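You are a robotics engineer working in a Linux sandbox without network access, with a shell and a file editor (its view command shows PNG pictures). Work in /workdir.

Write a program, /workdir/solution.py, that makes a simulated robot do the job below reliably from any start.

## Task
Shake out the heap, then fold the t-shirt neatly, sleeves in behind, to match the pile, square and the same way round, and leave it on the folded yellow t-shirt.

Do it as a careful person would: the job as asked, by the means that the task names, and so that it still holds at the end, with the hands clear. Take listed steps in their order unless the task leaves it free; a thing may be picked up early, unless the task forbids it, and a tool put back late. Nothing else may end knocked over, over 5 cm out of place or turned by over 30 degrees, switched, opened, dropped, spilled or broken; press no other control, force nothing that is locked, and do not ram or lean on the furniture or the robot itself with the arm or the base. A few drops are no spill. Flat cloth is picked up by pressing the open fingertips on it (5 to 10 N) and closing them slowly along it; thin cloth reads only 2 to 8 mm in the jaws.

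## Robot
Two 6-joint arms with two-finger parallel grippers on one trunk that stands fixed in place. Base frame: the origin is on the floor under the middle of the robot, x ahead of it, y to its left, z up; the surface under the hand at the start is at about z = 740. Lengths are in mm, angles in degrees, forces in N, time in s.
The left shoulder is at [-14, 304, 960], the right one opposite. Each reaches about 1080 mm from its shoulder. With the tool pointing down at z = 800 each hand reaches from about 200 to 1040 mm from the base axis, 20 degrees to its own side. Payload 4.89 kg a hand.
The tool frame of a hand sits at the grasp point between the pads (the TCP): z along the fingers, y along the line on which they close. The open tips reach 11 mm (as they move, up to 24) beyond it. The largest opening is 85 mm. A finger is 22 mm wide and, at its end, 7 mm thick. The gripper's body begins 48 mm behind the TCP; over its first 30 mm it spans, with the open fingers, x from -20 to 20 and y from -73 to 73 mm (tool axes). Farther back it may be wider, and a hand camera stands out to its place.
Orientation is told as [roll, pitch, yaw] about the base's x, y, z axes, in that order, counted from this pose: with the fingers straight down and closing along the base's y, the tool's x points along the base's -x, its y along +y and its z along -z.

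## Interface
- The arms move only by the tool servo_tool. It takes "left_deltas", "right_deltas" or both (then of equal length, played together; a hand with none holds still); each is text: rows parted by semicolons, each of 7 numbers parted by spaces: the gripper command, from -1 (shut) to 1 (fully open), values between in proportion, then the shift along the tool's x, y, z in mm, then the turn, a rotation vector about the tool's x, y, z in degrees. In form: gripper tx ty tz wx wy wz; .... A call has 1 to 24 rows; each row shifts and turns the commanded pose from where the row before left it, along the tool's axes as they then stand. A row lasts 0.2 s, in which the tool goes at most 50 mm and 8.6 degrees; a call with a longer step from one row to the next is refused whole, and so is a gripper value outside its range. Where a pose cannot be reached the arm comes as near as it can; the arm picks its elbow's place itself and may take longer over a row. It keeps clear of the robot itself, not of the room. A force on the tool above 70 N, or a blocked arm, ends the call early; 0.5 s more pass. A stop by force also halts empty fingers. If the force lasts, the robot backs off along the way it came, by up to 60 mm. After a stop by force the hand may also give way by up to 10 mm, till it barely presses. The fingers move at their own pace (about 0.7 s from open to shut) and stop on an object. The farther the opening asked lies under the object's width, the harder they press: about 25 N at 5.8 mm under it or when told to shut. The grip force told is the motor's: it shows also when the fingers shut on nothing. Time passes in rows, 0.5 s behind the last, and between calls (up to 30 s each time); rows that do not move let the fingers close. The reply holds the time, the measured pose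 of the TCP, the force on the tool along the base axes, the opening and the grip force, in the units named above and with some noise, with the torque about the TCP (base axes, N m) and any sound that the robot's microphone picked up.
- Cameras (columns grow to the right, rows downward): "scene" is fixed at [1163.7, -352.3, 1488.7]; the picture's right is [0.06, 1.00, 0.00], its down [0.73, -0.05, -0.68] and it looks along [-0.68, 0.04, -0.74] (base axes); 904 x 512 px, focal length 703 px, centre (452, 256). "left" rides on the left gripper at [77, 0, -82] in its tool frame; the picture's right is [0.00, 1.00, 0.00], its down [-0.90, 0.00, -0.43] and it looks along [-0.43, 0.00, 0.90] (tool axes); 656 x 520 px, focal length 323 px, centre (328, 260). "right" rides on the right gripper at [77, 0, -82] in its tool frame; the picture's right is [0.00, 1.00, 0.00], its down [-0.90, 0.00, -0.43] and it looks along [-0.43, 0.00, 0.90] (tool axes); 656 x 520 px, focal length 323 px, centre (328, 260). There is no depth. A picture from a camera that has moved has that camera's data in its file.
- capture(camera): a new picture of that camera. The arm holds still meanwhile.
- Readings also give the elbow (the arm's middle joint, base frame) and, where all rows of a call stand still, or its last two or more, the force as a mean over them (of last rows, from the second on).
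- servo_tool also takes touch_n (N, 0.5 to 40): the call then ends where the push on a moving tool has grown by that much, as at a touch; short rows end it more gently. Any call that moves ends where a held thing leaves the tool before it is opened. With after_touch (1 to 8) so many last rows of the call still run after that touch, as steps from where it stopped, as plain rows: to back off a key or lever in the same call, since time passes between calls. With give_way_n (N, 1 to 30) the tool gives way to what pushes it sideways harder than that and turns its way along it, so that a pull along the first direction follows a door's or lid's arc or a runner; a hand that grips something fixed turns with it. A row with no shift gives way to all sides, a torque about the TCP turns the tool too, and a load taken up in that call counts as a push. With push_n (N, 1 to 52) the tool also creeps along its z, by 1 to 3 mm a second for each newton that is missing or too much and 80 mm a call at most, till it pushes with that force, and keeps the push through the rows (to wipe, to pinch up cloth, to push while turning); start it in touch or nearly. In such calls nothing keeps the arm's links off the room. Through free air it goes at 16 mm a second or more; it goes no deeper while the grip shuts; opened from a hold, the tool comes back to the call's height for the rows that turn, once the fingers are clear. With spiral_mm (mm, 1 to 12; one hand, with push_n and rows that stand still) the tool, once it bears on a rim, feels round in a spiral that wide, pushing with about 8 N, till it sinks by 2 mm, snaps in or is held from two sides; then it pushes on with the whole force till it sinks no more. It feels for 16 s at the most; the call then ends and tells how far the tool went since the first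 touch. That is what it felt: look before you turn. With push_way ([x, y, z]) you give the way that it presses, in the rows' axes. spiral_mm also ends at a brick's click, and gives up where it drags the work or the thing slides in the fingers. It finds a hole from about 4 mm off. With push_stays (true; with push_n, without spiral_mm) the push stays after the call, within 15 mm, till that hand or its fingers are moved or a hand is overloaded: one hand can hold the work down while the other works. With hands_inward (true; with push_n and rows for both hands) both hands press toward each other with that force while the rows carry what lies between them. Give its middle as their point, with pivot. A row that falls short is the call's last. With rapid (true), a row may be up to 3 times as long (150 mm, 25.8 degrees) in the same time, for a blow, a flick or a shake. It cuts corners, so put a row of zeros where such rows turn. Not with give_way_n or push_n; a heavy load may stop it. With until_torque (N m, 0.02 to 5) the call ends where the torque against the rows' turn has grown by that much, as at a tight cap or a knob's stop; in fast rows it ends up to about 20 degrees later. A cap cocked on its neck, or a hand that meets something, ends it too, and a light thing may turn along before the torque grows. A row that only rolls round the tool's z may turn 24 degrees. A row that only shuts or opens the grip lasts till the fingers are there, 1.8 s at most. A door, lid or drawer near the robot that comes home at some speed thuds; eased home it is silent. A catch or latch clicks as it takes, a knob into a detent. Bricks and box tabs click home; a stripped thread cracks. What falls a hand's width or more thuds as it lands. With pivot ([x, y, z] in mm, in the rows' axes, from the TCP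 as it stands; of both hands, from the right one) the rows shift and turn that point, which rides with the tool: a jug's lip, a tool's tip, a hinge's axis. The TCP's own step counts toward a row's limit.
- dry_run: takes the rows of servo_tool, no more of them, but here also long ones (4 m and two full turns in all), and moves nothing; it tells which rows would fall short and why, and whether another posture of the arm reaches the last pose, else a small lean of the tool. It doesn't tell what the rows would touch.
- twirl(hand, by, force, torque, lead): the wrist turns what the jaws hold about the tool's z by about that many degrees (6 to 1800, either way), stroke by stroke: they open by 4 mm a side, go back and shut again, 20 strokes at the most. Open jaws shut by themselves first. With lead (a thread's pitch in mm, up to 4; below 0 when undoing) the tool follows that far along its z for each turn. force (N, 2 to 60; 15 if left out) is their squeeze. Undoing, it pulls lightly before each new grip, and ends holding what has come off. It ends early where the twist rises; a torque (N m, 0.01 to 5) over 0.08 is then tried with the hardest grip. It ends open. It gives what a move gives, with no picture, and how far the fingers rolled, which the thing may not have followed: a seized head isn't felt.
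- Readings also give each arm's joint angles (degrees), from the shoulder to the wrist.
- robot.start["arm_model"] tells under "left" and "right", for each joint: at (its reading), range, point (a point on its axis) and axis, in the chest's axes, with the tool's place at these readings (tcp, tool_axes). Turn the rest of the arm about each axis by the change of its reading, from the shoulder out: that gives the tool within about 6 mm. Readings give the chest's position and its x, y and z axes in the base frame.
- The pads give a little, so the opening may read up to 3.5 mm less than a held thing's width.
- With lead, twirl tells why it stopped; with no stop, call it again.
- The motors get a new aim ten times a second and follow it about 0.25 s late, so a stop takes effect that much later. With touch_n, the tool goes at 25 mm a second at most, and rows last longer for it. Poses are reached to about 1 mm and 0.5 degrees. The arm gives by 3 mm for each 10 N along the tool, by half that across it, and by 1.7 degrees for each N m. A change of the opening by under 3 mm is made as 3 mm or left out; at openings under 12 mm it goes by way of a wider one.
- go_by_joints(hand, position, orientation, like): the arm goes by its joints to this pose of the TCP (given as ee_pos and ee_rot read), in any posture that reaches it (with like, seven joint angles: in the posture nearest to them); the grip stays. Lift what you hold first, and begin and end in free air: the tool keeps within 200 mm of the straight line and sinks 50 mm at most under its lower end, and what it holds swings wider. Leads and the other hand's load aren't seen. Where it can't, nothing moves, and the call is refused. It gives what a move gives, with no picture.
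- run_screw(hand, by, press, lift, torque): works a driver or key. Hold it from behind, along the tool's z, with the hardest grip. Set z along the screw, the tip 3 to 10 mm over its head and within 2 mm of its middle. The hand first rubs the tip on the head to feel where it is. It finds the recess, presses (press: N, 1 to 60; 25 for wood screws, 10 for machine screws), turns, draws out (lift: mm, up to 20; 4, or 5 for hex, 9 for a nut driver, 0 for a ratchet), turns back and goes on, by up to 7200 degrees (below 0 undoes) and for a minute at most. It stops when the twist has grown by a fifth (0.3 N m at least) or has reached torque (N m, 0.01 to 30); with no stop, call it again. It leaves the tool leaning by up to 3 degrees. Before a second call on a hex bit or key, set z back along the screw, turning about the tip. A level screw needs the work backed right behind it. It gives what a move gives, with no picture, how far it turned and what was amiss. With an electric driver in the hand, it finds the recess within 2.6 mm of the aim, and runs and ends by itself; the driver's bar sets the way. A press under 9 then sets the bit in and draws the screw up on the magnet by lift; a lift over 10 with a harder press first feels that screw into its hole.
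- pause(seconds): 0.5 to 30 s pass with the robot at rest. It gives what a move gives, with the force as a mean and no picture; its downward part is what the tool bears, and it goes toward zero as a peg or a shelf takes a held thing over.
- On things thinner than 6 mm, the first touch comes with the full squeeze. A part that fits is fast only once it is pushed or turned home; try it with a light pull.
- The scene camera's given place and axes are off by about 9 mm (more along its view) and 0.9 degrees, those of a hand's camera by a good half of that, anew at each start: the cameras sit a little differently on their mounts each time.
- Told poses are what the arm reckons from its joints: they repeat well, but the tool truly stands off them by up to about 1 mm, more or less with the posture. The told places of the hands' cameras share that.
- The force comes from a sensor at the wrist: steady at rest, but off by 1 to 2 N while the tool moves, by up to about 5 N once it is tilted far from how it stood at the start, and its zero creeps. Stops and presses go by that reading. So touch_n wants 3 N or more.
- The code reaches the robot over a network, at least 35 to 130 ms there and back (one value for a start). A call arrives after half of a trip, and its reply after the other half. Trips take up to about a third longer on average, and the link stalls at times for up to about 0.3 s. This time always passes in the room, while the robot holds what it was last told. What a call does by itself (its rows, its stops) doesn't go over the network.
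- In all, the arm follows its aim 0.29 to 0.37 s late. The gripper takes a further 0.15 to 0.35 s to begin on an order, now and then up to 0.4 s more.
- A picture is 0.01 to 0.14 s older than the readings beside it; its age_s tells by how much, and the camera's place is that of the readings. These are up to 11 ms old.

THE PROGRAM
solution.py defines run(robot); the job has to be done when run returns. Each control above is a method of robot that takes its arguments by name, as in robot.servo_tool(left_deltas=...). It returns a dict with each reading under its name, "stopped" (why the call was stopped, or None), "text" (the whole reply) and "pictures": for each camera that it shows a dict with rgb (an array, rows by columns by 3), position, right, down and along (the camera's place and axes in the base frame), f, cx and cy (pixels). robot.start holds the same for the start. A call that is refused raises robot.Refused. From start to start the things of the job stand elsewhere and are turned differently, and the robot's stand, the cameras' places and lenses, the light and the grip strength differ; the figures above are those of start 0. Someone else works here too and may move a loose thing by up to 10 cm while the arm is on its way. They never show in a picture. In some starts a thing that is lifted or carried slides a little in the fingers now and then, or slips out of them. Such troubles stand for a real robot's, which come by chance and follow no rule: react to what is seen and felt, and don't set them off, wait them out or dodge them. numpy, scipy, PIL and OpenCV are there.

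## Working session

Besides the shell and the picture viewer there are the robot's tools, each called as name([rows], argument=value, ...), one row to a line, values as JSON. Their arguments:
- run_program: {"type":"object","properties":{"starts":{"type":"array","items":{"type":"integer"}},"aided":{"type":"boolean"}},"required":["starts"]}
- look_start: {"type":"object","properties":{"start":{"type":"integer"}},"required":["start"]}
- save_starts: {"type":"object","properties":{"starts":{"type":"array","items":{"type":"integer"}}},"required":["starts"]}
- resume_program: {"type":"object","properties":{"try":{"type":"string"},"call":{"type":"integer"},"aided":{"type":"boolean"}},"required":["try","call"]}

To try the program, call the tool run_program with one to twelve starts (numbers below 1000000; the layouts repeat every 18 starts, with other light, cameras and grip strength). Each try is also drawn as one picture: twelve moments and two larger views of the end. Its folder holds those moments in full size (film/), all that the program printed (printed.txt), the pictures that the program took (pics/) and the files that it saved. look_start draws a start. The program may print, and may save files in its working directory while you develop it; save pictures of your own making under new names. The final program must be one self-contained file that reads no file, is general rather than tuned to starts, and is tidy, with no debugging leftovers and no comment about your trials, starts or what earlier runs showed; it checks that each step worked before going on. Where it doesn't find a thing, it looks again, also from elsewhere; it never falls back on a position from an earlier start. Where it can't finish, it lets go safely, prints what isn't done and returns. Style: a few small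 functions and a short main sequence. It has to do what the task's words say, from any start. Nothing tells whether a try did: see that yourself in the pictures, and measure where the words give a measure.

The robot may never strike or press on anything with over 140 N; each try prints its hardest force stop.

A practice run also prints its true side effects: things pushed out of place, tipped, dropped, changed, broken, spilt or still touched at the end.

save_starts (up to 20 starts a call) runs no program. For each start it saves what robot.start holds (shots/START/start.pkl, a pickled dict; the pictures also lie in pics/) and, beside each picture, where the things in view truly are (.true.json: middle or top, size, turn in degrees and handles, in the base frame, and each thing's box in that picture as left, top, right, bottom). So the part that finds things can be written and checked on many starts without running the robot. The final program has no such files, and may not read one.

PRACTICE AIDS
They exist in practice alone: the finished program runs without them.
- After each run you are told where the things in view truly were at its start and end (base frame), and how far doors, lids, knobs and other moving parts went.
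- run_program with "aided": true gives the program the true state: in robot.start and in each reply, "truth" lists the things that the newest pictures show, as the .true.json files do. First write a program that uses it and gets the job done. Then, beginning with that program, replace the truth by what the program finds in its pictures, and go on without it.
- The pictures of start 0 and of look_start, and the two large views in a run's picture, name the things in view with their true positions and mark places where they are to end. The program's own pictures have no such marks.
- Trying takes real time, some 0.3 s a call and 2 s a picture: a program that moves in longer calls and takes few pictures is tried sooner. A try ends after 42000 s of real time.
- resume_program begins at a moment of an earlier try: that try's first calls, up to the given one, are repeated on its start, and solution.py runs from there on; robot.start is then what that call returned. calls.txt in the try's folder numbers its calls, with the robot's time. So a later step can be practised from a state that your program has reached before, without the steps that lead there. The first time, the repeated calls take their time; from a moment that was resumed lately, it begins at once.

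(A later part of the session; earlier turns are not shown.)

```bash
cd /workdir && cat src/d_spread.py
```

```text
# ---------------------------------------------------------------- handling cloth
YAW_RANGE = (-125.0, 115.0)
LOW = 35.0


def grip(a, hand, xy, along):
    """The tool's rotation for a pinch whose ridge runs along this heading, as far as the arm allows."""
    point = at(xy, 20)
    if hand == "right":
        options = [y for y in wrap(along, 180) + np.array([-180, 0, 180]) if YAW_RANGE[0] <= y <= YAW_RANGE[1]]
        return a.pose(hand, point, min(options, key=lambda y: abs(y + 15)))[1]
    toward = a.toward(hand, point)
    yaw = toward + np.clip(wrap(along - toward, 180), -15, 15 if xy[1] > 60 or not a.wide else 0)
    return tool(yaw, next((t for t in np.arange(a.lean(hand, point), 54, 2) if a.reaches(hand, point, tool(yaw, t))), 54))


def corner_pick(a, hand, shirt, tip, bite):
    """Where and how to pinch this corner of the cloth, on the table's top."""
    inward = shirt.inward(tip)
    spot = tip + bite * inward
    inner = MAP_POINTS[shirt.mask & (MAP_POINTS[..., 0] >= 18) & (shirt.depth < -8)]
    if spot[0] < 18 and len(inner):
        spot = inner[np.argmin(np.linalg.norm(inner - spot, axis=1))]
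    return spot, grip(a, hand, spot, heading(inward))


def tips_at(xy, z, rotation, opening=SHUT):
    """The pose with the fingertips' middle over this place and their lowest corner at this height."""
    return at(xy, z + 11 * abs(rotation[2, 0]) + opening / 2 * abs(rotation[2, 1])) - tip_reach(opening) * rotation[:, 2], rotation


def carry_at(a, hand, xy, z, yaw=None):
    return tips_at(xy, z, a.pose(hand, at(xy, z + 20), yaw)[1])


def pinch(a, picks, opening=45.0, level=0.0):
    """Press the open fingertips on the cloth and shut them; picks maps a hand to its place and rotation."""
    def pose(hand, z):
        return tips_at(picks[hand][0], z, picks[hand][1], opening)
    a.must({**{h: (*pose(h, level + 70), opening) for h in picks}, "step": FAST},
           {**{h: pose(h, level + 13) for h in picks}, "step": 30})
    for hand in picks:
        a.go({hand: pose(hand, level - 18)}, step=5, touch_n=5)
    press = {h: (a.pos(h) - UP * (1 + 0.35 * opening * abs(picks[h][1][2, 1])),) for h in picks}
    a.go(press, {h: (None, None, SHUT) for h in picks})
    if min(map(a.width, picks)) < 1.0:
        release(a, *picks)
        raise Missed("the fingers closed on nothing")


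def check_hold(a, *hands):
    if min(map(a.width, hands)) < 0.6:
        raise Trouble("the cloth slipped out of a hand")


def release(a, *hands, opening=50.0):
    a.go({h: (None, None, opening) for h in hands})
    a.go({h: (a.pos(h) - 25 * a.rot(h)[:, 2] + UP * 50,) for h in hands})


def let_go(a):
    held = [h for h in HANDS if a.opening[h] < 15]
    if held:
        a.go({h: (at(a.pos(h), min(a.pos(h)[2], 100)),) for h in held})
        release(a, *held)


def until_gripped(step, *arguments):
    """Do a step that looks and then pinches, with a deeper bite each time that the pinch comes up empty."""
    for deeper in (0, 7, 14):
        try:
            return step(*arguments, deeper)
        except Missed:
            continue
    raise Trouble("the fingers got no hold of the cloth")


# ---------------------------------------------------------------- spreading the shirt
LONG_LINE = -28.0  # the heading from the left hand to the right one while they are far apart


def shake_out(a, pick, level=0.0):
    """Hang the shirt from one point, shake it, and trail it over the table to where the left hand reaches."""
    foot, head = np.array([435.0, -265.0]), np.array([125.0, 160.0])
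    pinch(a, {"right": pick}, level=level)
    here, yaw = a.pos("right"), a.yaw("right")
    top = a.pose("right", at(foot, 640), yaw)[1]
    a.must({"right": (here + UP * 40,), "step": 25},
           {"right": a.pose("right", at(0.6 * here[:2] + 0.4 * foot, 400), yaw), "step": 70}, {"right": (at(foot, 570), top), "step": 70},
           *[{"right": (at(foot, z),), "step": 140} for z in (520, 640, 520, 640)], {"right": (at(foot, 525),), "step": 50})
    check_hold(a, "right")
    a.must({"right": a.pose("right", at(head - 25 * unit(head - foot), LOW + 5), yaw), "step": 70},
           {"right": (at(head, LOW),), "step": 25})
    release(a, "right")
    return head


def drag(a, pick, goal):
    pinch(a, {"right": pick})
    a.must({"right": (at(pick[0] + 8 * unit(goal - pick[0]), LOW),), "step": 12},
           {"right": a.pose("right", at(goal, LOW), a.yaw("right")), "step": 35})
    release(a, "right")


def by_hand(tips):
    """Two corners, the left hand's first."""
    return sorted(tips, key=lambda p: p @ way(-35))


def left_can_take(a, picks):
    spot, rotation = picks["left"]
    return (spot[1] > -195 and a.reaches("left", at(spot, 20), rotation)
            and a.can(*[{h: tips_at(xy, z, r) for h, (xy, r) in picks.items()} for z in (70, -8)]))


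def take_two(a, pile, shirt, tips, bite):
    """Pinch two corners; the right hand first draws the nearer one to where the left hand reaches."""
    for _ in range(3):
        tips = by_hand(tips)
        picks = {h: corner_pick(a, h, shirt, tip, bite) for h, tip in zip(HANDS, tips)}
        if left_can_take(a, picks):
            pinch(a, picks)
            return Hold(a)
        spot = picks["left"][0]
        y = np.clip(spot[1] - 0.3 * max(spot[0] - 100, 0), -120, 150)
        goal = np.array([np.interp(y, (-120, 150), (50, 135)), y])
        span, middle = np.linalg.norm(tips[1] - tips[0]), shirt.middle
        drag(a, corner_pick(a, "right", shirt, tips[0], bite), goal)
        shirt = see_shirt(a, pile)
        first = goal + tips[0] - spot
        second = first + unit(tips[1] - first) * min(span, np.linalg.norm(tips[1] - first))
        tips = [shirt.corner_near(new, unit(old - middle)) for new, old in zip((first, second), tips)]
    raise Trouble("the left hand does not reach the t-shirt")


class Hold:
    """Both hands hold the cloth; a stop is given by the left hand's place and the line to the right one."""

    def __init__(self, a):
        gap = a.pos("right") - a.pos("left")
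        self.a, self.line, self.span = a, heading(gap), np.linalg.norm(gap)
        self.twist = a.yaw("right") - self.line

    def stop(self, xy, z, line, span=None, **more):
        far = at(xy + way(line) * (span or self.span), z)
        return {"left": self.a.pose("left", at(xy, z)),
                "right": self.a.pose("right", far, np.clip(line + self.twist, *YAW_RANGE)), **more}

    def stretch_and_shake(self, xy, z, line, most):
        a, self.span = self.a, min(self.span, most - 50)
        a.must({**{h: (a.pos(h) + UP * 40,) for h in HANDS}, "step": 25},
               self.stop((a.pos("left")[:2] + xy) / 2, z / 2 + 60, (self.line + line) / 2, step=60), self.stop(xy, z, line, step=60))
        a.go(self.stop(xy, z, line, most), step=8, touch_n=3.0)
        self.line, self.span = line, np.linalg.norm(a.pos("right") - a.pos("left")) - 8
        a.must(*[self.stop(xy, z + dz, line, self.span - 10, step=140) for dz in (80, -20, 80)], self.stop(xy, z, line, step=40))
        check_hold(a, *HANDS)

    def lay(self, start, end, z):
        """Lower the hanging cloth along a slope, so that it trails flat behind the hands."""
        a, line, end = self.a, self.line, np.array(end, float)
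        starts = [np.add(start, (shift, shift / 2)) for shift in (0, 12, 24, 36)]
        start = next((xy for xy in starts if a.can(self.stop(xy, z, line))), starts[0])
        last = end - 20 * unit(end - start)
        a.must(self.stop(start, z, line, step=30), {"rows": 4},
               *[self.stop(start + (last - start) * k, z + (LOW + 6 - z) * k, line, rows=2, step=140) for k in (1 / 3, 2 / 3, 1)],
               self.stop(end, LOW, line))
        release(a, *HANDS)
        return end


def lay_by_corners(a, pile, shirt, tips, bite):
    """Stretch the shirt between two corners and lay it down; gives the left hand's last place."""
    hold = take_two(a, pile, shirt, tips, bite)
    hold.stretch_and_shake(np.array([25.0, 40.0]), 430, LONG_LINE, 545)
    return hold.lay((-10, -80), (92, 195), 355)


def lay_by_hem(a, pile, shirt, tips, bite):
    """Hang the shirt from its hem and lay it down with the collar to the left; gives the left hand's last place."""
    hold = take_two(a, pile, shirt, tips, bite + 6)
    hold.stretch_and_shake(np.array([100.0, 190.0]), 470, -8, 318)
    return hold.lay((114, 290), (64, -160), 425)


def will_lie_on_front(shirt, tips):
    """That depends on which side of the shirt the left hand takes."""
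    left, right = by_hand(tips)
    return (way(heading(right - left) + 90) @ shirt.up > 0) != shirt.shows_front()


def spread(a, pile, rounds=20):
    """Shake the shirt from ever better corners until its hem shows and it can be laid flat on its front."""
    anchor, shakes, bite, collar = None, 0, 13.0, (0, 0)
    for _ in range(rounds):
        a.wide, shirt = True, see_shirt(a, pile, collar=collar)
        if anchor is not None and shirt.lies_flat() and shirt.up[1] > 0.95 and not shirt.shows_front():
            return shirt
        tips = shirt.hem_corners() if shirt.shows_hem() else shirt.sleeve_tips() if shirt.shows_neck() else None
        tail = by_hand(tips)[1] if tips else shirt.farthest(shirt.middle if anchor is None else anchor)
        head = tail if anchor is None else shirt.corner_near(anchor, unit(anchor - tail))
        try:
            if tips and will_lie_on_front(shirt, tips):
                lay = lay_by_hem if shirt.shows_hem() else lay_by_corners
                anchor, shakes, collar = lay(a, pile, shirt, tips, bite), 0, way(LONG_LINE + 90)
            elif shakes and not tips and np.linalg.norm(tail - head) > 470 - 15 * shakes:
                anchor, shakes, collar = lay_by_corners(a, pile, shirt, [head, tail], bite), 0, (0, 0)
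            else:
                anchor, shakes, collar = shake_out(a, corner_pick(a, "right", shirt, tail, bite)), shakes + 1, (0, 0)
            bite = 13.0
        except Missed:
            bite += 6.0
        except Trouble:
            let_go(a)
            anchor, shakes, collar = None, 0, (0, 0)
    raise Trouble("the t-shirt did not come to lie flat")
```

```bash
cd /workdir && cat src/e_fold.py; cat dev/hook.py dev/v1.py dev/b.sh
```

```text
# ---------------------------------------------------------------- folding
SIDE_ROLL = 10.0  # what the rounding of a fold takes
HEM_TAPER = 16.0  # the hem half is folded narrower, so that it stays shut and hidden


def see_again(a, pile, flat):
    """A close look at the shirt, with the flat cut kept on its neckline."""
    now = see_shirt(a, pile, flat.place(CUT_MIDDLE), 430)
    flat.follow(flat.neckline, now, (0.0, 0.0))
    return now


def fold_over(a, edge, goal, bite):
    """Turn a flap over, so that this point of its edge comes to lie at the goal, and stroke its edge flat."""
    ahead, opening = unit(goal - edge), bite + 10
    spot = edge + ahead * (bite - opening / 2)
    if spot[0] < 14:
        spot, bite = spot + ahead * (14 - spot[0]), bite + 14 - spot[0]
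    pinch(a, {"right": (spot, grip(a, "right", spot, heading(ahead) + 90))}, opening)
    yaw, end = a.yaw("right"), goal - ahead * (bite + 8)
    reach, legs = np.linalg.norm(end - spot) / 2, []
    for share, rise in ((0.12, 0.5), (0.35, 1.0), (0.65, 1.0), (0.9, 0.4), (1.0, 0.0)):
        tips, rotation = a.pose("right", at(spot + (end - spot) * share, 19 + 0.55 * reach * rise), yaw)
        rotation = swing(-15 * share, heading(ahead)) @ rotation
        legs.append({"right": (tips - tip_reach(SHUT) * rotation[:, 2], rotation)})
    a.must(*legs, step=25 if reach < 80 else 35)
    a.go({"right": (None, None, 22.0)})
    a.go({"right": (a.pos("right") + at(ahead * 30, 0),), "step": 15}, {"right": (a.pos("right") + at(ahead * 42, 60),)})


def fold_flap(a, pile, flat, side, part, deeper):
    """Fold in one side's hem corner, its sleeve, or whatever else still sticks out there."""
    own = flat.own(see_again(a, pile, flat).edge)
    out = side * own[:, 0]
    low = own[out > 0.4 * out.max(), 1].min()
    band = {"sleeve": own[:, 1] > 215, "hem": (own[:, 1] > low + 16) & (own[:, 1] < low + 45), "rest": out > 0}[part]
    v = np.median(own[band & (out > out[band].max() - (25 if part == "sleeve" else 5)), 1])
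    reach = out[abs(own[:, 1] - v) < 4].max()
    line = pile.size[0] / 2 - SIDE_ROLL - np.interp(v, (30, 280), (HEM_TAPER, 0))
    if reach - line > 22:
        edge, goal = flat.place([(side * reach, v), (side * (2 * line - reach), v + (10 if part == "sleeve" else 0))])
        fold_over(a, edge, goal, 28 + deeper)


def slide_nearer(a, pile, flat, deeper):
    """Draw the strip sideways by its near edge; tells whether the left hand now reaches all along it."""
    before = see_again(a, pile, flat)
    own = flat.own(before.edge)
    spots = {h: flat.place((extent(own, 0, (v - 5, v + 5))[0] + 12 + deeper, v)) for h, v in zip(HANDS, (340, 85))}
    if max(spot[0] for spot in spots.values()) < 110:
        return True
    goals = {h: (spot[0] - flat.place((0, flat.own(spot)[1]))[0] + 160, spot[1]) for h, spot in spots.items()}
    if not a.reaches("left", *a.pose("left", at(spots["left"], 18))):
        spots, goals = {"right": spots["left"]}, {"right": (140, spots["left"][1])}
    pinch(a, {h: (spot, grip(a, h, spot, heading(flat.up))) for h, spot in spots.items()}, 40)
    a.must({h: carry_at(a, h, goal, 6, a.yaw(h)) for h, goal in goals.items()}, step=15)
    release(a, *spots, opening=40)
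    now = see_shirt(a, pile, flat.place(CUT_MIDDLE) - (60, 0), 430)
    flat.follow(own[::3], now, (*(now.middle - before.middle), 0.0))
    return len(spots) == 2


def fold_in_half(a, pile, flat, deeper):
    """Both hands take the shoulders, draw the strip after them and lay its collar half on its hem half."""
    own = flat.own(see_again(a, pile, flat).edge)
    spots = [own[np.argmax(own @ (side, 1))] - (side * 17, 12 + deeper) for side in (-1, 1)]
    crease = own[:, 1].max() - pile.size[1]
    spots, goals = flat.place(spots), flat.place([(u, 2 * crease - v) for u, v in spots])
    ahead, draw = flat.up, max(70, -65 - goals[0][1])
    tops, goals = spots + (draw - 58) * ahead, goals + draw * ahead
    pinch(a, {"left": (spots[0], grip(a, "left", spots[0], heading(ahead) - 90)), "right": (spots[1], tool(heading(ahead) - 90, -10))}, 40)
    rotation = a.rot("right")

    def stop(places, z):
        return {"left": carry_at(a, "left", places[0], z), "right": tips_at(places[1], z, rotation)}
    a.must(stop(spots, 20), stop(spots + (tops - spots) * 0.35, 100), stop(tops, 130), step=25)
    check_hold(a, *HANDS)
    a.must(*[stop(tops + (goals - tops) * share, 24 + 140 * rise)
             for share, rise in ((0.25, 1.0), (0.5, 1.0), (0.8, 0.45), (0.96, 0.08), (1.0, 0.0))], step=30)
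    release(a, *HANDS, opening=30)
    return goals.mean(0) + 85 * ahead


def fold(a, pile, shirt):
    """Sides and sleeves onto the back, then in half; gives the flat cut and the place of the folded shirt."""
    a.wide, flat = False, see_shirt(a, pile, shirt.place(CUT_MIDDLE), 430)
    for side in (-1, 1):
        for part in ("hem", "sleeve", "rest"):
            until_gripped(fold_flap, a, pile, flat, side, part)
    if not any(until_gripped(slide_nearer, a, pile, flat) for _ in range(3)):
        raise Trouble("the left hand does not reach the t-shirt")
    return flat, until_gripped(fold_in_half, a, pile, flat)


# ---------------------------------------------------------------- onto the pile
# The left hand does not reach the pile's far end, so the collar is swung there. Per row: how far the hands are
# from their farthest place, their height over the pile, and the lean of the left one.
SWING = [(-75, 245, 73), (-150, 250, 70), (-78, 282, 73), (0, 240, 76), (0, 192, 73), (-3, 66, 64), (-35, 43, 56)]


class Crease:
    """Both hands at the two ends of the folded shirt's crease."""

    def __init__(self, a, packet, bite):
        sides = extent(packet.edge, 0, np.array([20, 40]) - packet.size[1] / 2) + (16, -16)
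        spots = [(u, extent(packet.edge, 1, (u - 5, u + 5))[0] + bite) for u in sides]
        left, right = sorted(packet.place(spots), key=lambda p: p[0])
        self.a, self.middle, self.line, self.span = a, (left + right) / 2, heading(right - left), np.linalg.norm(right - left) + 7
        self.picks = {"left": (left, grip(a, "left", left, self.line)), "right": (right, tool(self.line))}

    def ends(self, middle, line):
        return [middle + side * self.span / 2 * way(line) for side in (-1, 1)]

    def stop(self, middle, z, line, lean, **more):
        a, (left, right) = self.a, self.ends(middle, line)
        rotation = tool(line, max(lean, a.lean("left", at(left, z + 10), line)), a.toward("left", left))
        return {"left": tips_at(left, z, rotation), "right": carry_at(a, "right", right, z, line), **more}

    def resting(self, middle, z, line, ahead, lean, **more):
        """A stop with the fingers leaning toward the collar, and along the crease as nearly as they took it."""
        for hand, spot, forward, taken in zip(HANDS, self.ends(middle, line), (38, lean), (25, 0)):
            poses = [tips_at(spot, z, swing(forward, ahead) @ tool(line, taken + change))
                     for change in sorted(range(-50, 51, 5), key=abs)]
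            more[hand] = next((pose for pose in poses if self.a.reaches(hand, *pose)), poses[0])
        return more


def see_packet(a, pile, flat, place):
    shirt = see_shirt(a, pile, place, 330)
    packet = Stack(shirt.mask, shirt.printed, -flat.up)
    if (abs(packet.size - pile.size) > SIZE_SLACK).any() or packet.sticks_out() > SIZE_SLACK or not shirt.shows_front():
        raise Trouble("the fold does not match the pile")
    return packet


SIZE_SLACK = 45


def put_on_pile(a, pile, flat, place, deeper):
    """Hang the folded shirt from its crease, swing its collar over the pile and draw it back until it lies square."""
    packet = see_packet(a, pile, flat, place)
    hold, ahead = Crease(a, packet, 14 + deeper / 2), heading(pile.ahead)
    line, last = ahead + 90, 23 - packet.size[1] / 2

    def over(along, z, lean):
        return hold.stop(pile.place((0, along)), pile.top + z, line, lean)
    far = next((s for s in range(40, -60, -4) if all(a.reaches("left", *over(s + 6, *row[1:])["left"]) for row in SWING[3:6])), None)
    if far is None:
        raise Trouble("the left hand does not reach the pile")
    pinch(a, hold.picks, 45, 8)
    a.must(*[hold.stop(hold.middle + shift * packet.ahead, z, hold.line, lean, step=step)
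             for shift, z, lean, step in ((0, 25, 0, 12), (30, 110, 40, 25), (65, 245, 55, 30))],
           hold.stop((hold.middle + pile.centre) / 2 - (40, 0), pile.top + 235, (hold.line + line) / 2, 68),
           over(far, 235, 76), {"rows": 2}, step=35)
    check_hold(a, *HANDS)
    a.go(*[over(far + along, z, lean) for along, z, lean in SWING], step=149)
    ends = [[hold.resting(pile.place((0, last)), pile.top + z, line, ahead, lean, step=20) for z in (24, 18)] for lean in (38, 26, 14, 0)]
    a.go(*next((end for end in ends if a.can(*end)), ends[-1]))
    a.go({h: (None, None, 34.0) for h in HANDS})
    a.go(*[{h: (a.pos(h) + at(-back * pile.ahead, rise),) for h in HANDS} for back, rise in ((38, 6), (55, 70))], step=25)


def lies_neatly(a, pile):
    """Is the pile no wider or longer than before, with the print where it belongs?"""
    now = see_pile(a, [pile.centre], pile.top + 12)
    return bool((now.size - pile.size < 18).all() and now.sticks_out() < 13 and area(now.printed) > 0.6 * area(pile.printed)
                and (abs(now.own(middle_of(now.printed)) - pile.own(middle_of(pile.printed))) < (20, 30)).all())


def fetch_from_pile(a, pile):
    """Take the shirt off the pile, if it lies there."""
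    spot = pile.place((0, 50))
    level = feel(a, spot, pile.top + 50, pile.top - 20)
    if level > pile.top + 3:
        shake_out(a, (spot, grip(a, "right", spot, heading(pile.ahead))), level)


# ---------------------------------------------------------------- the job
ATTEMPTS, LAST_BEGINNING = 3, 900.0


def attempt(a, pile):
    flat, place = fold(a, pile, spread(a, pile))
    pile = see_pile(a, [pile.centre, *SEARCH], pile.top)
    until_gripped(put_on_pile, a, pile, flat, place)
    if not lies_neatly(a, pile):
        raise Trouble("the t-shirt does not lie square on the pile")


def keep_trying(a, pile):
    """A fold that did not come out neat is shaken out and begun anew."""
    for number in range(1, ATTEMPTS + 1):
        try:
            return attempt(a, pile)
        except Trouble:
            let_go(a)
            if number == ATTEMPTS or a.state["clock"] > LAST_BEGINNING:
                raise
        fetch_from_pile(a, pile)


def run(robot):
    a = Arms(robot)
    try:
        find_table(a)
        keep_trying(a, find_pile(a))
    except Trouble as trouble:
        let_go(a)
        print("The t-shirt is not neatly folded on the pile:", trouble)


# ---- development only
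import pickle, time, sys, traceback
LOG = open('log.txt', 'w', buffering=1)
def log(*x): print(*x, file=LOG)
np.set_printoptions(precision=1, suppress=True, linewidth=200)
T0 = time.time(); S = dict(n=0, rec=None, file=None, a=None, truth=None)
class Late(BaseException): pass
def callers():
    f, out = sys._getframe(2), []
    while f: out.append(f.f_code.co_name); f = f.f_back
    return out
def say(a, tag):
    log('%-14s #%d t=%.1f wall=%.0f' % (tag, a.robot.n, a.state['clock'], time.time() - T0), *['| %s %s F%s w%.1f' % (h[0], np.round(a.pos(h)), np.array(a.state[h + '_contact_force']) @ a.axes, a.width(h)) for h in HANDS])
def truth(a):
    for t in S['truth'] or []:
        if 'printed' in t['name']:
            log('      TRUE hem', np.round(a.local(t['own_corners'][:2])).tolist(), 'slv', np.round(a.local(t['own_corners'][2:])).tolist(), 'neck', np.round(a.local(t['neck'])).tolist(), 'open', t['lies_open'], 'top', round(t['top_z'] - a.origin[2]))
            p = [p for p in S['truth'] if p['name'] == 'yellow pile']
            if p and np.linalg.norm(np.subtract(p[0]['top'], t['centre'])[:2]) < 160:
                th = wrap(p[0]['yaw'] + 135, 180) - 45; own = lambda q: np.round((np.array(q) - p[0]['top']) @ turn_z(th)).astype(int).tolist()
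                log('      ONPILE hem', own(t['own_corners'][:2]), 'slv', own(t['own_corners'][2:]), 'neck', own(t['neck']), 'corners', own(t['corners']), 'thick', t['top_z'] - p[0]['top'][2])
def dump(): pickle.dump(S['rec'], open(S['file'], 'wb'))
def mark(marks=(), lines=()): S['rec']['marks'] += list(marks); S['rec']['lines'] += list(lines); dump()
def peek(a, tag):
    r = a.robot.capture(camera='scene'); say(a, tag); truth(a); cv2.imwrite('s%03d_%s.jpg' % (a.state['clock'], tag), r['pictures']['scene']['rgb'][..., ::-1])
class Spy:
    def __init__(s, robot): s.r = robot; s.start = robot.start; s.Refused = robot.Refused; s.n = 0; s.t = robot.start['clock']
    def __getattr__(s, name):
        def call(**kw):
            s.n += 1; r = getattr(s.r, name)(**kw)
            if name == 'capture': S['truth'] = r.get('truth'); return r
            if name == 'dry_run':
                if 'fall short' in r['text']: log('   #%d DRY' % s.n, r['text'][:300])
                return r
            extra = [l for l in r.get('text', '').split('\n') if not l.startswith(('clock', 'left_', 'right_', 'left joints', 'right joints', 'chest', 'picture')) and l.strip()]
            rows = max([len(v.split(';')) for k, v in kw.items() if k.endswith('deltas')] + [0])
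            if (r.get('stopped') or extra or r['clock'] - s.t > rows * 0.2 + 2.5) and 'changed by as much' not in str(r.get('stopped')):
                log('   #%d' % s.n, name, callers()[1:4], 'rows', rows, 'took %.1f' % (r['clock'] - s.t), 'STOP' if r.get('stopped') else '', ' / '.join(extra)[:300] or r.get('stopped') or '')
            s.t = r.get('clock', s.t); return r
        return call
def wrapf(owner, name, before=None, after=None):
    get, put = (owner.__getitem__, owner.__setitem__) if isinstance(owner, dict) else (lambda n: getattr(owner, n), lambda n, f: setattr(owner, n, f))
    inner = get(name)
    def hooked(*x, **k):
        if before: before(*x, **k)
        r = inner(*x, **k)
        if after: after(r, *x, **k)
        return r
    put(name, hooked)
def _look(view, a):
    name = next(n for n in callers() if n not in ('hooked', 'look_down', 'see_shirt', 'see_again', '<listcomp>', 'see_pile'))
    S['n'] += 1; S['file'] = 'k%03d_%02d_%s.pkl' % (a.state['clock'], S['n'], name.replace('_', '-'))
    S['rec'] = {'marks': [], 'lines': [], 'view': (view.rgb, view.origin, view.axes, view.f, view.centre), 'frame': (a.origin, a.axes), 'truth': S['truth'], 'pos': {h: a.pos(h) for h in HANDS}, 'rot': {h: a.rot(h) for h in HANDS}, 'clock': a.state['clock'], 'call': a.robot.n, 'lens': a.lens_shift}
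    dump(); say(a, 'look ' + name); truth(a)
def _shirt(s, a, *x, **k):
    if 'spread' in callers() or 'fold' == callers()[1]:
        log('SHIRT A%.0f hem%.1f side%.1f top%.2f' % (s.area / 1000, s.shows('hem'), s.shows('side'), s.shows('top')), 'UP%d' % area(s.printed) * bool(s.printed.any()), 'HEM' * bool(s.shows_hem()), 'NECK' * bool(s.shows_neck()), 'FLAT' * bool(s.lies_flat()))
        if s.area > 70000: mark(lines=[s.place(np.r_[CUT_POLYGON, CUT_POLYGON[:1]])])
        if 'spread' in callers() and a.state['clock'] > S['deadline'] and not s.lies_flat() and not s.shows_hem(): raise Late
def _stack(_, s, *x):
    log('STACK', callers()[1:4], s.centre, round(heading(s.ahead), 1), s.size, 'out %.0f' % s.sticks_out(), 'print', area(s.printed), s.own(middle_of(s.printed)) if s.printed.any() else '')
    mark(lines=[s.place(np.array([(1, 1), (1, -1), (-1, -1), (-1, 1), (1, 1)]) * s.size / 2)])
def _trouble(self, *x): Exception.__init__(self, *x); log('TROUBLE', type(self).__name__, *x, [n for n in callers() if n != 'hooked'][:4]); say(S['a'], 'trouble')
def _must(_, a, *stops, **k):
    if 'put_on_pile' in callers()[1:3] and callers()[1] != 'pinch':
        if k.get('step') in (35, 149): peek(a, {35: 'above', 149: 'landed'}[k['step']])
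        else: say(a, 'put')
def _neat(ok, a, pile):
    log('NEAT', ok); peek(a, 'done')
    for d in ((70, -70), (-70, 70)): look_down(a, pile.centre + d, 380, -90)
G = globals(); Trouble.__init__ = _trouble
wrapf(Arms, '__init__', after=lambda _, a, r: S.update(a=a)); wrapf(Arms, 'look', after=_look); wrapf(Arms, 'go', after=_must); wrapf(Stack, '__init__', after=_stack)
wrapf(G, 'see_shirt', after=_shirt); wrapf(G, 'lies_neatly', after=_neat)
wrapf(G, 'pinch', lambda a, picks, *x, **k: mark([p[0] for p in picks.values()]), lambda _, a, *x, **k: say(a, 'pinched'))
wrapf(G, 'fold_over', lambda a, edge, goal, *x: mark([edge, goal]))
wrapf(G, 'see_again', after=lambda now, a, pile, flat: (log('pose', flat.pose, 'widths', [extent(flat.own(now.edge), 0, (v - 5, v + 5)).round().tolist() for v in (30, 110, 190, 300, 380)]), mark(lines=[flat.place([(s * 90, -20), (s * 90, 450)]) for s in (-1, 1)])))
wrapf(G, 'feel', after=lambda z, a, *x: log('felt', x, z))
wrapf(G, 'find_table', after=lambda _, a: log('FRAME', heading(a.axes[:, 0]), a.origin @ a.axes, 'lens', a.lens_shift))
wrapf(Hold, 'stretch_and_shake', after=lambda _, h, *x: say(h.a, 'taut %.0f' % h.span)); wrapf(Hold, 'lay', lambda h, *x: log('lay', x))
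KEYS = {(1164, -352): 0, (1032, -130): 1, (741, 300): 2, (1006, -540): 3, (1053, -514): 4, (789, 331): 5, (1158, -554): 6, (931, 207): 7, (836, -784): 8, (725, -909): 9, (1143, -616): 10, (1272, -522): 11, (1213, -544): 12, (1180, -9): 13, (1224, -219): 14, (962, 271): 15, (1060, -595): 16, (1493, -104): 17}
def lane(robot):
    p = robot.start['pictures']['scene']['position']
    return min(KEYS.items(), key=lambda k: abs(k[0][0] - p[0]) + abs(k[0][1] - p[1]))[1]
def setup(robot): pass
_run = run
def run(robot):
    S['deadline'] = robot.start['clock'] + 290
    try:
        setup(robot); _run(Spy(robot))
    except BaseException as e:
        log(traceback.format_exc()); print('EXC', repr(e)[:150])
def setup(robot):
    global ATTEMPTS
    ATTEMPTS = 1
#!/bin/bash
cd /workdir; cat src/*.py "${@}" > solution.py; python3 -c "import ast;ast.parse(open('solution.py').read())"; date
```

```bash
cd /workdir && ls dev runs | head -80; ls runs | tail -15; cat dev/sum.sh dev/done.py dev/folds.py dev/seq.py dev/sc2.py
```

```text
dev:
b.sh
big.py
chain.py
coll.npy
coll.py
core.py
core_old.py
crop.py
dbg.py
done.py
e1.py
e2.py
e3.py
fake.py
fit.py
fk2.py
folds.py
guard.py
hook.py
keys.py
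keys_out.py
kin.py
lib0.py
m.py
m0.png
m1.png
m2.png
mk.py
mont.py
p1.py
p2.py
p3.py
rows.py
sc.py
sc2.py
seq.py
shirt.py
sub.py
sum.sh
t1.py
t2.py
t3.py
t4.py
t5.py
t6.py
t7.py
top.png
top.py
v.png
v0.py
v1.py
v2.png
x0.py
x1.py
x2.py

runs:
014_start0
014_start1
014_start2
014_start3
014_start4
014_start5
014_start6
014_start7
015_start6
016_start6
017_start20
017_start24
017_start29
017_start35
018_start0
018_start1
018_start11
018_start12
018_start15
018_start17
018_start2
018_start3
018_start5
018_start6
018_start7
019_start18
019_start20
019_start21
019_start22
019_start24
019_start26
019_start27
019_start28
019_start31
019_start32
019_start34
019_start35
#!/bin/bash
for d in runs/$1_start*; do echo "== $d"; grep "TROUBLE\|^   #" $d/log.txt | grep -v "rows [12] took\|lie square" | cut -c1-260; grep "STACK" $d/log.txt | tail -3 | sed "s/, '.*'\]//"; grep -A2 "^landed\|^done" $d/log.txt | grep ONPILE; grep "^above\|^put" $d/log.txt | head -2 | sed 's/wall=[0-9]* //'; done
#!/usr/bin/env python3
# done.py out cols pkl... : the pile from above with its true outline
__name__='x'; exec(open('/workdir/dev/big.py').read())
import glob,os
ims=[]
for f in sys.argv[3:]:
    v,d=load(f); o,ax=d['frame']; T={t['name']:t for t in d['truth'] or []}; p=T['yellow pile']; c=((np.array(p['top'])-o)@ax)[:2]; th=wrap(p['yaw']+135,180)
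    h,sc=165,1.35; im=ortho(v,sc,(c[0]-h,c[0]+h),(c[1]-h,c[1]+h),60,False); px=lambda p:(np.stack([c[1]+h-p[...,1],c[0]+h-p[...,0]],-1)*sc).round().astype(np.int32)
    cv2.polylines(im,[px(c+np.array([(114.5,94.5),(114.5,-94.5),(-114.5,-94.5),(-114.5,94.5)])@np.array([way(th),way(th+90)]))],True,(255,0,0),1)
    ims.append(label(im[:445,:445].copy(),f))
cv2.imwrite(sys.argv[1],tile(ims,int(sys.argv[2])))
#!/usr/bin/env python3
# folds.py out scale run... : per run, the looks of the side folds that were followed by a pinch
import sys,glob; A=sys.argv[:]
__name__='x'; exec(open('/workdir/dev/big.py').read())
s=float(A[2]); rows=[]
for r in A[3:]:
    ims=[]
    for f in sorted(glob.glob(r+'/k*fold-flap.pkl')+glob.glob(r+'/k*slide*.pkl')+glob.glob(r+'/k*tuck*.pkl')):
        v,d=load(f)
        if not d['marks']: continue
        xr,yr=(-10,470),(-230,250); im=ortho(v,s,xr,yr,4,False); px=lambda p:(np.stack([yr[1]-p[...,1],xr[1]-p[...,0]],-1)*s).round().astype(np.int32)
        for l in d['lines']: cv2.polylines(im,[px(np.array(l))],False,(255,0,0),1)
        for m in d['marks']: cv2.circle(im,tuple(map(int,px(np.array(m)))),2,(0,0,255),-1)
        ims.append(label(im,f))
    rows+=[np.hstack(ims[k:k+8]) for k in range(0,len(ims),8)]
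W=max(r.shape[1] for r in rows); cv2.imwrite(A[1],np.vstack([np.pad(r,((0,2),(0,W-r.shape[1]),(0,0))) for r in rows]))
#!/usr/bin/env python3
# seq.py out cols scale half pkl... : ortho crops centred on the shirt (or on the pile for 'done')
__name__='x'; exec(open('/workdir/dev/big.py').read())
ims=[]; s=float(sys.argv[3]); H=float(sys.argv[4])
for f in sys.argv[5:]:
    v,d=load(f); o,ax=d['frame']; z=4
    T={t['name']:t for t in d['truth'] or []}
    if 'done' in f or 'pile' in f:
        z=62; c=((np.array(T['yellow pile']['top'])-o)@ax)[:2] if 'yellow pile' in T else np.array([220,390.]); h=min(H,180); sc=s*H/h
    else:
        cl,_=cloth_map(v); P=MAP_POINTS[blobs(cl&(MAP_POINTS[...,1]<270)&(MAP_POINTS[...,0]<700),3000)[0]]; c=(P.min(0)+P.max(0))/2; h=H; sc=s
    im=ortho(v,sc,(c[0]-h,c[0]+h),(c[1]-h,c[1]+h),z,False); px=lambda p:(np.stack([c[1]+h-p[...,1],c[0]+h-p[...,0]],-1)*sc).round().astype(np.int32)
    for l in d.get('lines',[]): cv2.polylines(im,[px(np.array(l))],False,(255,0,0),1)
    for m in d.get('marks',[]): cv2.circle(im,tuple(map(int,px(np.array(m)))),3,(0,0,255),1)
    ims.append(label(im[:int(2*H*s),:int(2*H*s)].copy(),f))
cv2.imwrite(sys.argv[1],tile(ims,int(sys.argv[2])))
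#!/usr/bin/env python3
# sc2.py out cols half run... : scene peeks cropped round the pile
import sys,glob,json,pickle,cv2,numpy as np
A=sys.argv; ims=[]
for r in A[4:]:
    j=json.load(open(sorted(glob.glob(r+'/pics/*scene*.json'))[0])); d=pickle.load(open(sorted(glob.glob(r+'/k*find-pile.pkl'))[-1],'rb')); o,ax=d['frame']
    c=np.mean(d['lines'][0][:4],0)
    for f in sorted(glob.glob(r+'/s[0-9]*.jpg')):
        if 'done' in f: continue
        P=o+ax@(np.r_[160,40,140] if 'lifted' in f else np.r_[c,170 if 'above' in f else 80]); v=P-np.array(j['position']); z=v@j['along']; px=j['cx']+j['f']*v@j['right']/z; py=j['cy']+j['f']*v@j['down']/z; h=float(A[3])*j['f']/z; k=200/h
        im=cv2.warpAffine(cv2.imread(f),np.array([[k,0,200-k*px],[0,k,200-k*py]]),(400,400),flags=cv2.INTER_CUBIC); cv2.putText(im,r[-2:]+f.split('/')[-1],(3,14),0,.5,(0,0,255),1); ims.append(im)
n=int(A[2])
while len(ims)%n: ims.append(ims[0]*0)
cv2.imwrite(A[1],np.vstack([np.hstack(ims[i:i+n]) for i in range(0,len(ims),n)]))
```

```bash
cd /workdir && cat dev/coll.py dev/kin.py; cat dev/fake.py; cat dev/v0.py
```

```text
exec(open('/workdir/dev/kin.py').read())
AX=Rot.from_euler('z',-45,degrees=True).as_matrix(); OR=AX@np.array([587,0,741.])
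def segd(a,b,c,d):
    s=np.linspace(0,1,12)[:,None]; P=a+(b-a)*s; v=d-c; t=np.clip((P-c)@v/max(v@v,1e-9),0,1)[:,None]; return np.linalg.norm(P-c-t*v,axis=1).min()
def caps(h,q):
    p,R,P,A=K[h].fk(q); e=P[2]-A[1]*(A[1]@(P[2]-P[3]))
    cam=p+R@[77,0,-92]
    return [(P[0],P[1]),(P[1],P[2]),(P[2],e),(e,P[3]),(P[3],P[4]),(P[4],P[5]),(P[5],p-R[:,2]*110),(p-R[:,2]*110,p),(p-R[:,2]*70+R[:,1]*45,p-R[:,2]*70-R[:,1]*45),(cam,cam)]
NAMES='shoulder upper elbow fore w1 w2 w3 fingers knuckles cam'.split()
def dists(ql,qr):
    L,Rr=caps('left',ql),caps('right',qr); return np.array([[segd(*a,*b) for b in Rr] for a in L[2:]])
CV=np.load('/workdir/dev/coll.npy')
def clearance(ql,qr):
    c=caps('left',ql); LP=np.array([c[3][0]*.3+c[3][1]*.7,c[4][0],c[5][0],c[6][0],c[6][1],c[8][0],c[8][1],c[7][1],c[9][0]])
    p,R,P,A=K['right'].fk(qr); u=(P[2]-P[1])/np.linalg.norm(P[2]-P[1]); loc=(LP-P[1])@np.array([u,A[1],np.cross(u,A[1])]).T; v=CV; rl=v[:9]
    d=[(np.linalg.norm(loc-v[9+4*k:12+4*k],axis=1)-v[12+4*k]-rl).min() for k in range(3)]
    t=np.clip(loc[:,0],0,425); d.append((np.sqrt((loc[:,0]-t)**2+(loc[:,1]-v[21])**2+loc[:,2]**2)-v[22]-rl).min())
    r=np.array([70,65,65,50,50,50,45,15,30,30.]); R=caps('right',qr)
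    d.append(min(segd(*c[i],*R[j])-r[i]-r[j] for i in range(4,10) for j in range(3,10)))
    return min(d)
import pickle, numpy as np
from scipy.spatial.transform import Rotation as Rot
exec(open('/workdir/dev/lib0.py').read())
ST=pickle.load(open('/workdir/shots/0/start.pkl','rb'))
J=[0,1,3,4,5,6]
def rotm(a,t):
    K=np.array([[0,-a[2],a[1]],[a[2],0,-a[0]],[-a[1],a[0],0]]); return np.eye(3)+np.sin(t)*K+(1-np.cos(t))*K@K
class Kin:
    def __init__(s,h):
        m=ST['arm_model'][h]; c=np.array([0,0,960.])
        s.q0=np.array(m['at'])[J]; s.rng=np.array(m['range'])[J]; s.pt=np.array(m['point'])[J]+c; s.ax=np.array(m['axis'])[J]
        s.tcp=np.array(m['tcp'])+c; s.R=np.array(m['tool_axes']).T
    def fk(s,q):
        R=np.eye(3); t=np.zeros(3); P=[];A=[]
        for i in range(6):
            P.append(R@s.pt[i]+t); A.append(R@s.ax[i]); r=rotm(s.ax[i],np.radians(q[i]-s.q0[i]))
            t=R@(s.pt[i]-r@s.pt[i])+t; R=R@r
        return R@s.tcp+t,R@s.R,np.array(P),np.array(A)
    def ik(s,p,R,q=None,n=60):
        q=(s.q0 if q is None else q).copy()
        for _ in range(n):
            p1,R1,P,A=s.fk(q); e=np.r_[p-p1,200*Rot.from_matrix(R@R1.T).as_rotvec()]
            if np.linalg.norm(e)<.3: break
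            Jm=np.vstack([np.cross(A,p1-P).T,200*A.T]); dq=Jm.T@np.linalg.solve(Jm@Jm.T+100*np.eye(6),e)
            dq*=min(1,.3/np.abs(dq).max()); q=np.clip(q+np.degrees(dq),s.rng[:,0],s.rng[:,1])
        return q,np.linalg.norm(e)
K={h:Kin(h) for h in('left','right')}
def ray(p,c,r): 
    d=np.asarray(p['along'])+(c-p['cx'])/p['f']*np.asarray(p['right'])+(r-p['cy'])/p['f']*np.asarray(p['down']); return np.asarray(p['position']),d
def hit(p,c,r,z): o,d=ray(p,c,r); return o+d*(z-o[2])/d[2]
if False:
    p=ST['pictures']['scene']
    for c,r in[(330,187),(400,135)]: print('wall',to_uv(hit(p,c,r,0)))
    for c,r in[(0,275),(225,148),(265,152),(795,512)]: print('table',to_uv(hit(p,c,r,740)))
    for z in (745,800,900,1100,1300,1400,1450):
      for tilt in (0,30,45,60,75,90,110):
        out=[]
        for u in (-250,-150,0,150,300):
            best=0;q=None
            for v in range(400,1000,10):
                P=uv(u,v,z); yaw=np.degrees(np.arctan2(P[1]-420,P[0]-60))
                q,e=K['left'].ik(P,down(yaw,tilt),q)
                if e<1 and q[2]>12: best=v
                elif best: break
            out.append(best)
        print(z,tilt,out)
"""Kinematic stand-in for the robot: checks rows and reach, replays a fixed picture."""
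import sys; exec(open('/workdir/dev/coll.py').read())
HALF=[(0,0),(155,0),(159,256),(195,245),(205,340),(132,386),(52,425),(30,415),(0,411)]; POLY=np.array(HALF+[(-u,v) for u,v in HALF[-2:0:-1]],float)
def put(P,c,ang,up=False):
    R=Rot.from_euler('z',ang-90,degrees=True).as_matrix()[:2,:2]; return (np.array(P)-(0,0))@R.T+c,((np.mean(P,0)@R.T+c) if up else None)
HEAP=([(110,-50),(290,-60),(300,110),(200,130),(100,100)],None); KITE=([(115,180),(160,0),(390,-235),(330,0)],None); TRI=[(155,0),(159,256),(195,245),(243,325),(132,386),(52,425),(0,411),(-52,425),(-132,386),(-243,325),(-195,245),(-159,256)]
DIAG=([(100,200),(200,-140),(300,-150),(560,-50)],None); TEE=[(155,0),(159,256),(240,300),(-240,300),(-159,256),(-155,0)]
STRIP=[(-72,0),(72,0),(86,200),(92,404),(52,425),(0,411),(-52,425),(-92,404),(-86,200)]; PACK=[(-86,198),(86,198),(92,404),(52,425),(0,411),(-52,425),(-92,404)]
def picture(s):
    import inspect; names=[f.function for f in inspect.stack()]; Q=0; end=-1 if Q else 1
    c,ang=((250+30*(s.n//2%2),175),-98) if Q else ((190+30*(s.n//2%2),-225),82)
    if 'see_packet' in names: return put(PACK,(160,85+203),-90,not Q)
    if 'slide_nearer' in names and 'see_again' in names: return put(STRIP,c,ang)
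    if 'slide_nearer' in names or 'fold_in_half' in names: return put(STRIP,(160,c[1]),-90 if Q else 90)
    if 'fold_flap' in names: s.f=getattr(s,'f',0)+1; return put(STRIP if s.f%3==0 else POLY,c,ang)
    if 'spread' not in names: return put(POLY,c,ang) if 'fold' in names else HEAP
    s.k+=1; return ([HEAP,KITE,put(TRI,(500,-160+290),200-0) and put(np.array(TRI)*(-1,1),(490,90),200) and (lambda P:(np.array(P[0])+(95,200)-P[0][9],None))(put(TRI,(0,0),200)),put(TEE,(200,-165),60,bool(Q))]+[put(POLY,c,ang)]*9)[s.k-1]
PILES=[(220,390,8),(250,410,-24),(170,365,20),(250,400,20)]
class Fake:
    class Refused(Exception): pass
    def __init__(s, start=0):
        s.start=pickle.load(open(f'/workdir/shots/{start}/start.pkl','rb')); s.st=dict(s.start)
        s.q={h:np.array(s.start[h+'_joint angles'])[J] for h in K}; s.k=0; s.n=start
    def pose(s,h): return np.array(s.st[h+'_ee_pos']),rpy(s.st[h+'_ee_rot'])
    def play(s,kw,loud):
        rows={h:[np.array(r.split(),float) for r in kw[h+'_deltas'].split(';')] for h in K if h+'_deltas' in kw}
        P={h:s.pose(h) for h in K}; q=dict(s.q); n=len(next(iter(rows.values()))); assert n<=24 and all(len(r)==n for r in rows.values()); m=3 if kw.get('rapid') else 1; bad=None
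        T=lambda p:np.round((p-OR)@AX)
        for i in range(n):
            for h in rows:
                r=rows[h][i]; p,R=P[h]
                if loud: assert np.linalg.norm(r[1:4])<=50*m and np.linalg.norm(r[4:])<=8.6*m and abs(r[0])<=1,r
                p=p+R@r[1:4]; R=R@Rot.from_rotvec(r[4:],degrees=True).as_matrix(); P[h]=p,R; q[h],e=K[h].ik(p,R,q[h])
                if e>3 or q[h][2]<8 or q[h][2]>160: bad=bad or 'REACH %s %s %s err %.0f'%(h,T(p),np.round(q[h]),e)
            c=clearance(q['left'],q['right'])
            if c<(25 if loud else 0): bad=bad or 'CLEAR %.0f L%s R%s'%(c,T(P['left'][0]),T(P['right'][0]))
        if bad and loud: print('  !!',bad)
        return rows,P,q,n,bad
    def servo_tool(s,**kw):
        if kw.get('touch_n')==3.5:
            rr=kw['right_deltas'].split(';'); d=np.linalg.norm(s.pose('left')[0]-s.pose('right')[0]); most=d+sum(np.linalg.norm(np.array(r.split(),float)[1:4]) for r in rr); k=max(1,len(rr)-6)
            for h in K: kw[h+'_deltas']=';'.join(kw[h+'_deltas'].split(';')[:k])
        stop=None
        if kw.get('touch_n',0)>3:
            h=[k for k in kw if k.endswith('deltas')][0]; p,R=s.pose(h[:-7]); t=(p+23*R[:,2]-OR)@AX; lev=51 if t[1]>290 else 0; kw[h]=';'.join(kw[h].split(';')[:max(1,int(round((t[2]-lev)/5)))]); stop='changed by as much'
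        rows,P,s.q,n,bad=s.play(kw,True)
        for h in rows:
            p,R=P[h]; s.st[h+'_ee_pos']=list(p); s.st[h+'_ee_rot']=list(to_rpy(R)); s.st[h+'_grip_width']=max(3,(rows[h][-1][0]+1)*42.5); s.st[h+'_joint angles']=list(np.insert(s.q[h],2,0))
        s.st['clock']+=n*.2+.6
        return dict(s.st,stopped=stop,pictures={},text='')
    def dry_run(s,**kw):
        bad=s.play(kw,False)[-1]; return dict(text='rows fall short: '+bad if bad else 'every row is in reach',stopped=None)
    def pause(s,seconds): return dict(s.st,stopped=None,pictures={})
    def capture(s,camera):
        pic=dict(s.start['pictures'][camera])
        if camera!='scene':
            p,R=s.pose(camera); pic.update(position=p+R@[77,0,-82],right=R@[0,1,0],down=R@[-.903,0,-.43],along=R@[-.43,0,.903])
            c,r=np.meshgrid(np.arange(656.),np.arange(520.)); d=pic['along']+(c[...,None]-328)/323*pic['right']+(r[...,None]-260)/323*pic['down']
            P=to_uv(pic['position']+d*((745-pic['position'][2])/np.minimum(d[...,2:],-1e-3))); x,y=P[...,1]-587,P[...,0]
            im=np.full((520,656,3),200,np.uint8); im[x<-4]=110; px,py,th=PILES[s.n//4]; P2=to_uv(pic['position']+d*((782-pic['position'][2])/np.minimum(d[...,2:],-1e-3))); z=((P2[...,1]-587-px)+1j*(P2[...,0]-py))*np.exp(-1j*np.radians(th))
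            im[(abs(z.real)<135)&(abs(z.imag)<115)]=(70,82,77); im[(abs(z.real)<109)&(abs(z.imag)<90)]=(200,160,70); im[abs(z+45)<18]=(60,120,120)
            sh=picture(s); m=np.zeros((1400,1400),np.uint8); cv2.fillPoly(m,[np.int32(np.array(sh[0])+500)],1)
            if sh[1] is not None: cv2.circle(m,tuple(int(v) for v in np.array(sh[1])+500),15,2,-1)
            mm=cv2.remap(m,np.float32(x+500),np.float32(y+500),cv2.INTER_NEAREST); im[mm==1]=(200,160,70); im[mm==2]=(60,120,120); pic['rgb']=im
        B=lambda x,y:list(uv(y,x+587,741))
        s.st['truth']=[dict(name='printed',own_corners=[B(90,20),B(300,-20),B(100,-30),B(310,30)],neck=B(200,90),lies_open=.5,top_z=760),dict(name='folded',centre=B(*PILES[s.n//4][:2]),yaw=PILES[s.n//4][2]-135)]
        return dict(truth=s.st['truth'],text='',stopped=None,pictures={camera:pic})
if __name__=='__main__':
    import os; os.makedirs('/tmp/fk',exist_ok=True); os.chdir('/tmp/fk'); g={}; exec(open('/workdir/solution.py').read(),g)
    for st in sys.argv[1:]: print('==',st); g['run'](Fake(int(st)))
def spread(a, pile):
    see_shirt(a, pile)
    for t in S['truth']: log(t['name'], a.local(t.get('top', t.get('centre'))), t.get('yaw'))
    raise Late
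```

```bash
cd /workdir && python3 dev/done.py dev/v.png 4 $(for d in runs/019_start*; do ls $d/k*lies-neatly.pkl 2>/dev/null | tail -1; done) && python3 dev/folds.py dev/v2.png 0.5 runs/019_start18 runs/019_start20 runs/019_start21 runs/019_start28
```

```text
(no output)
```

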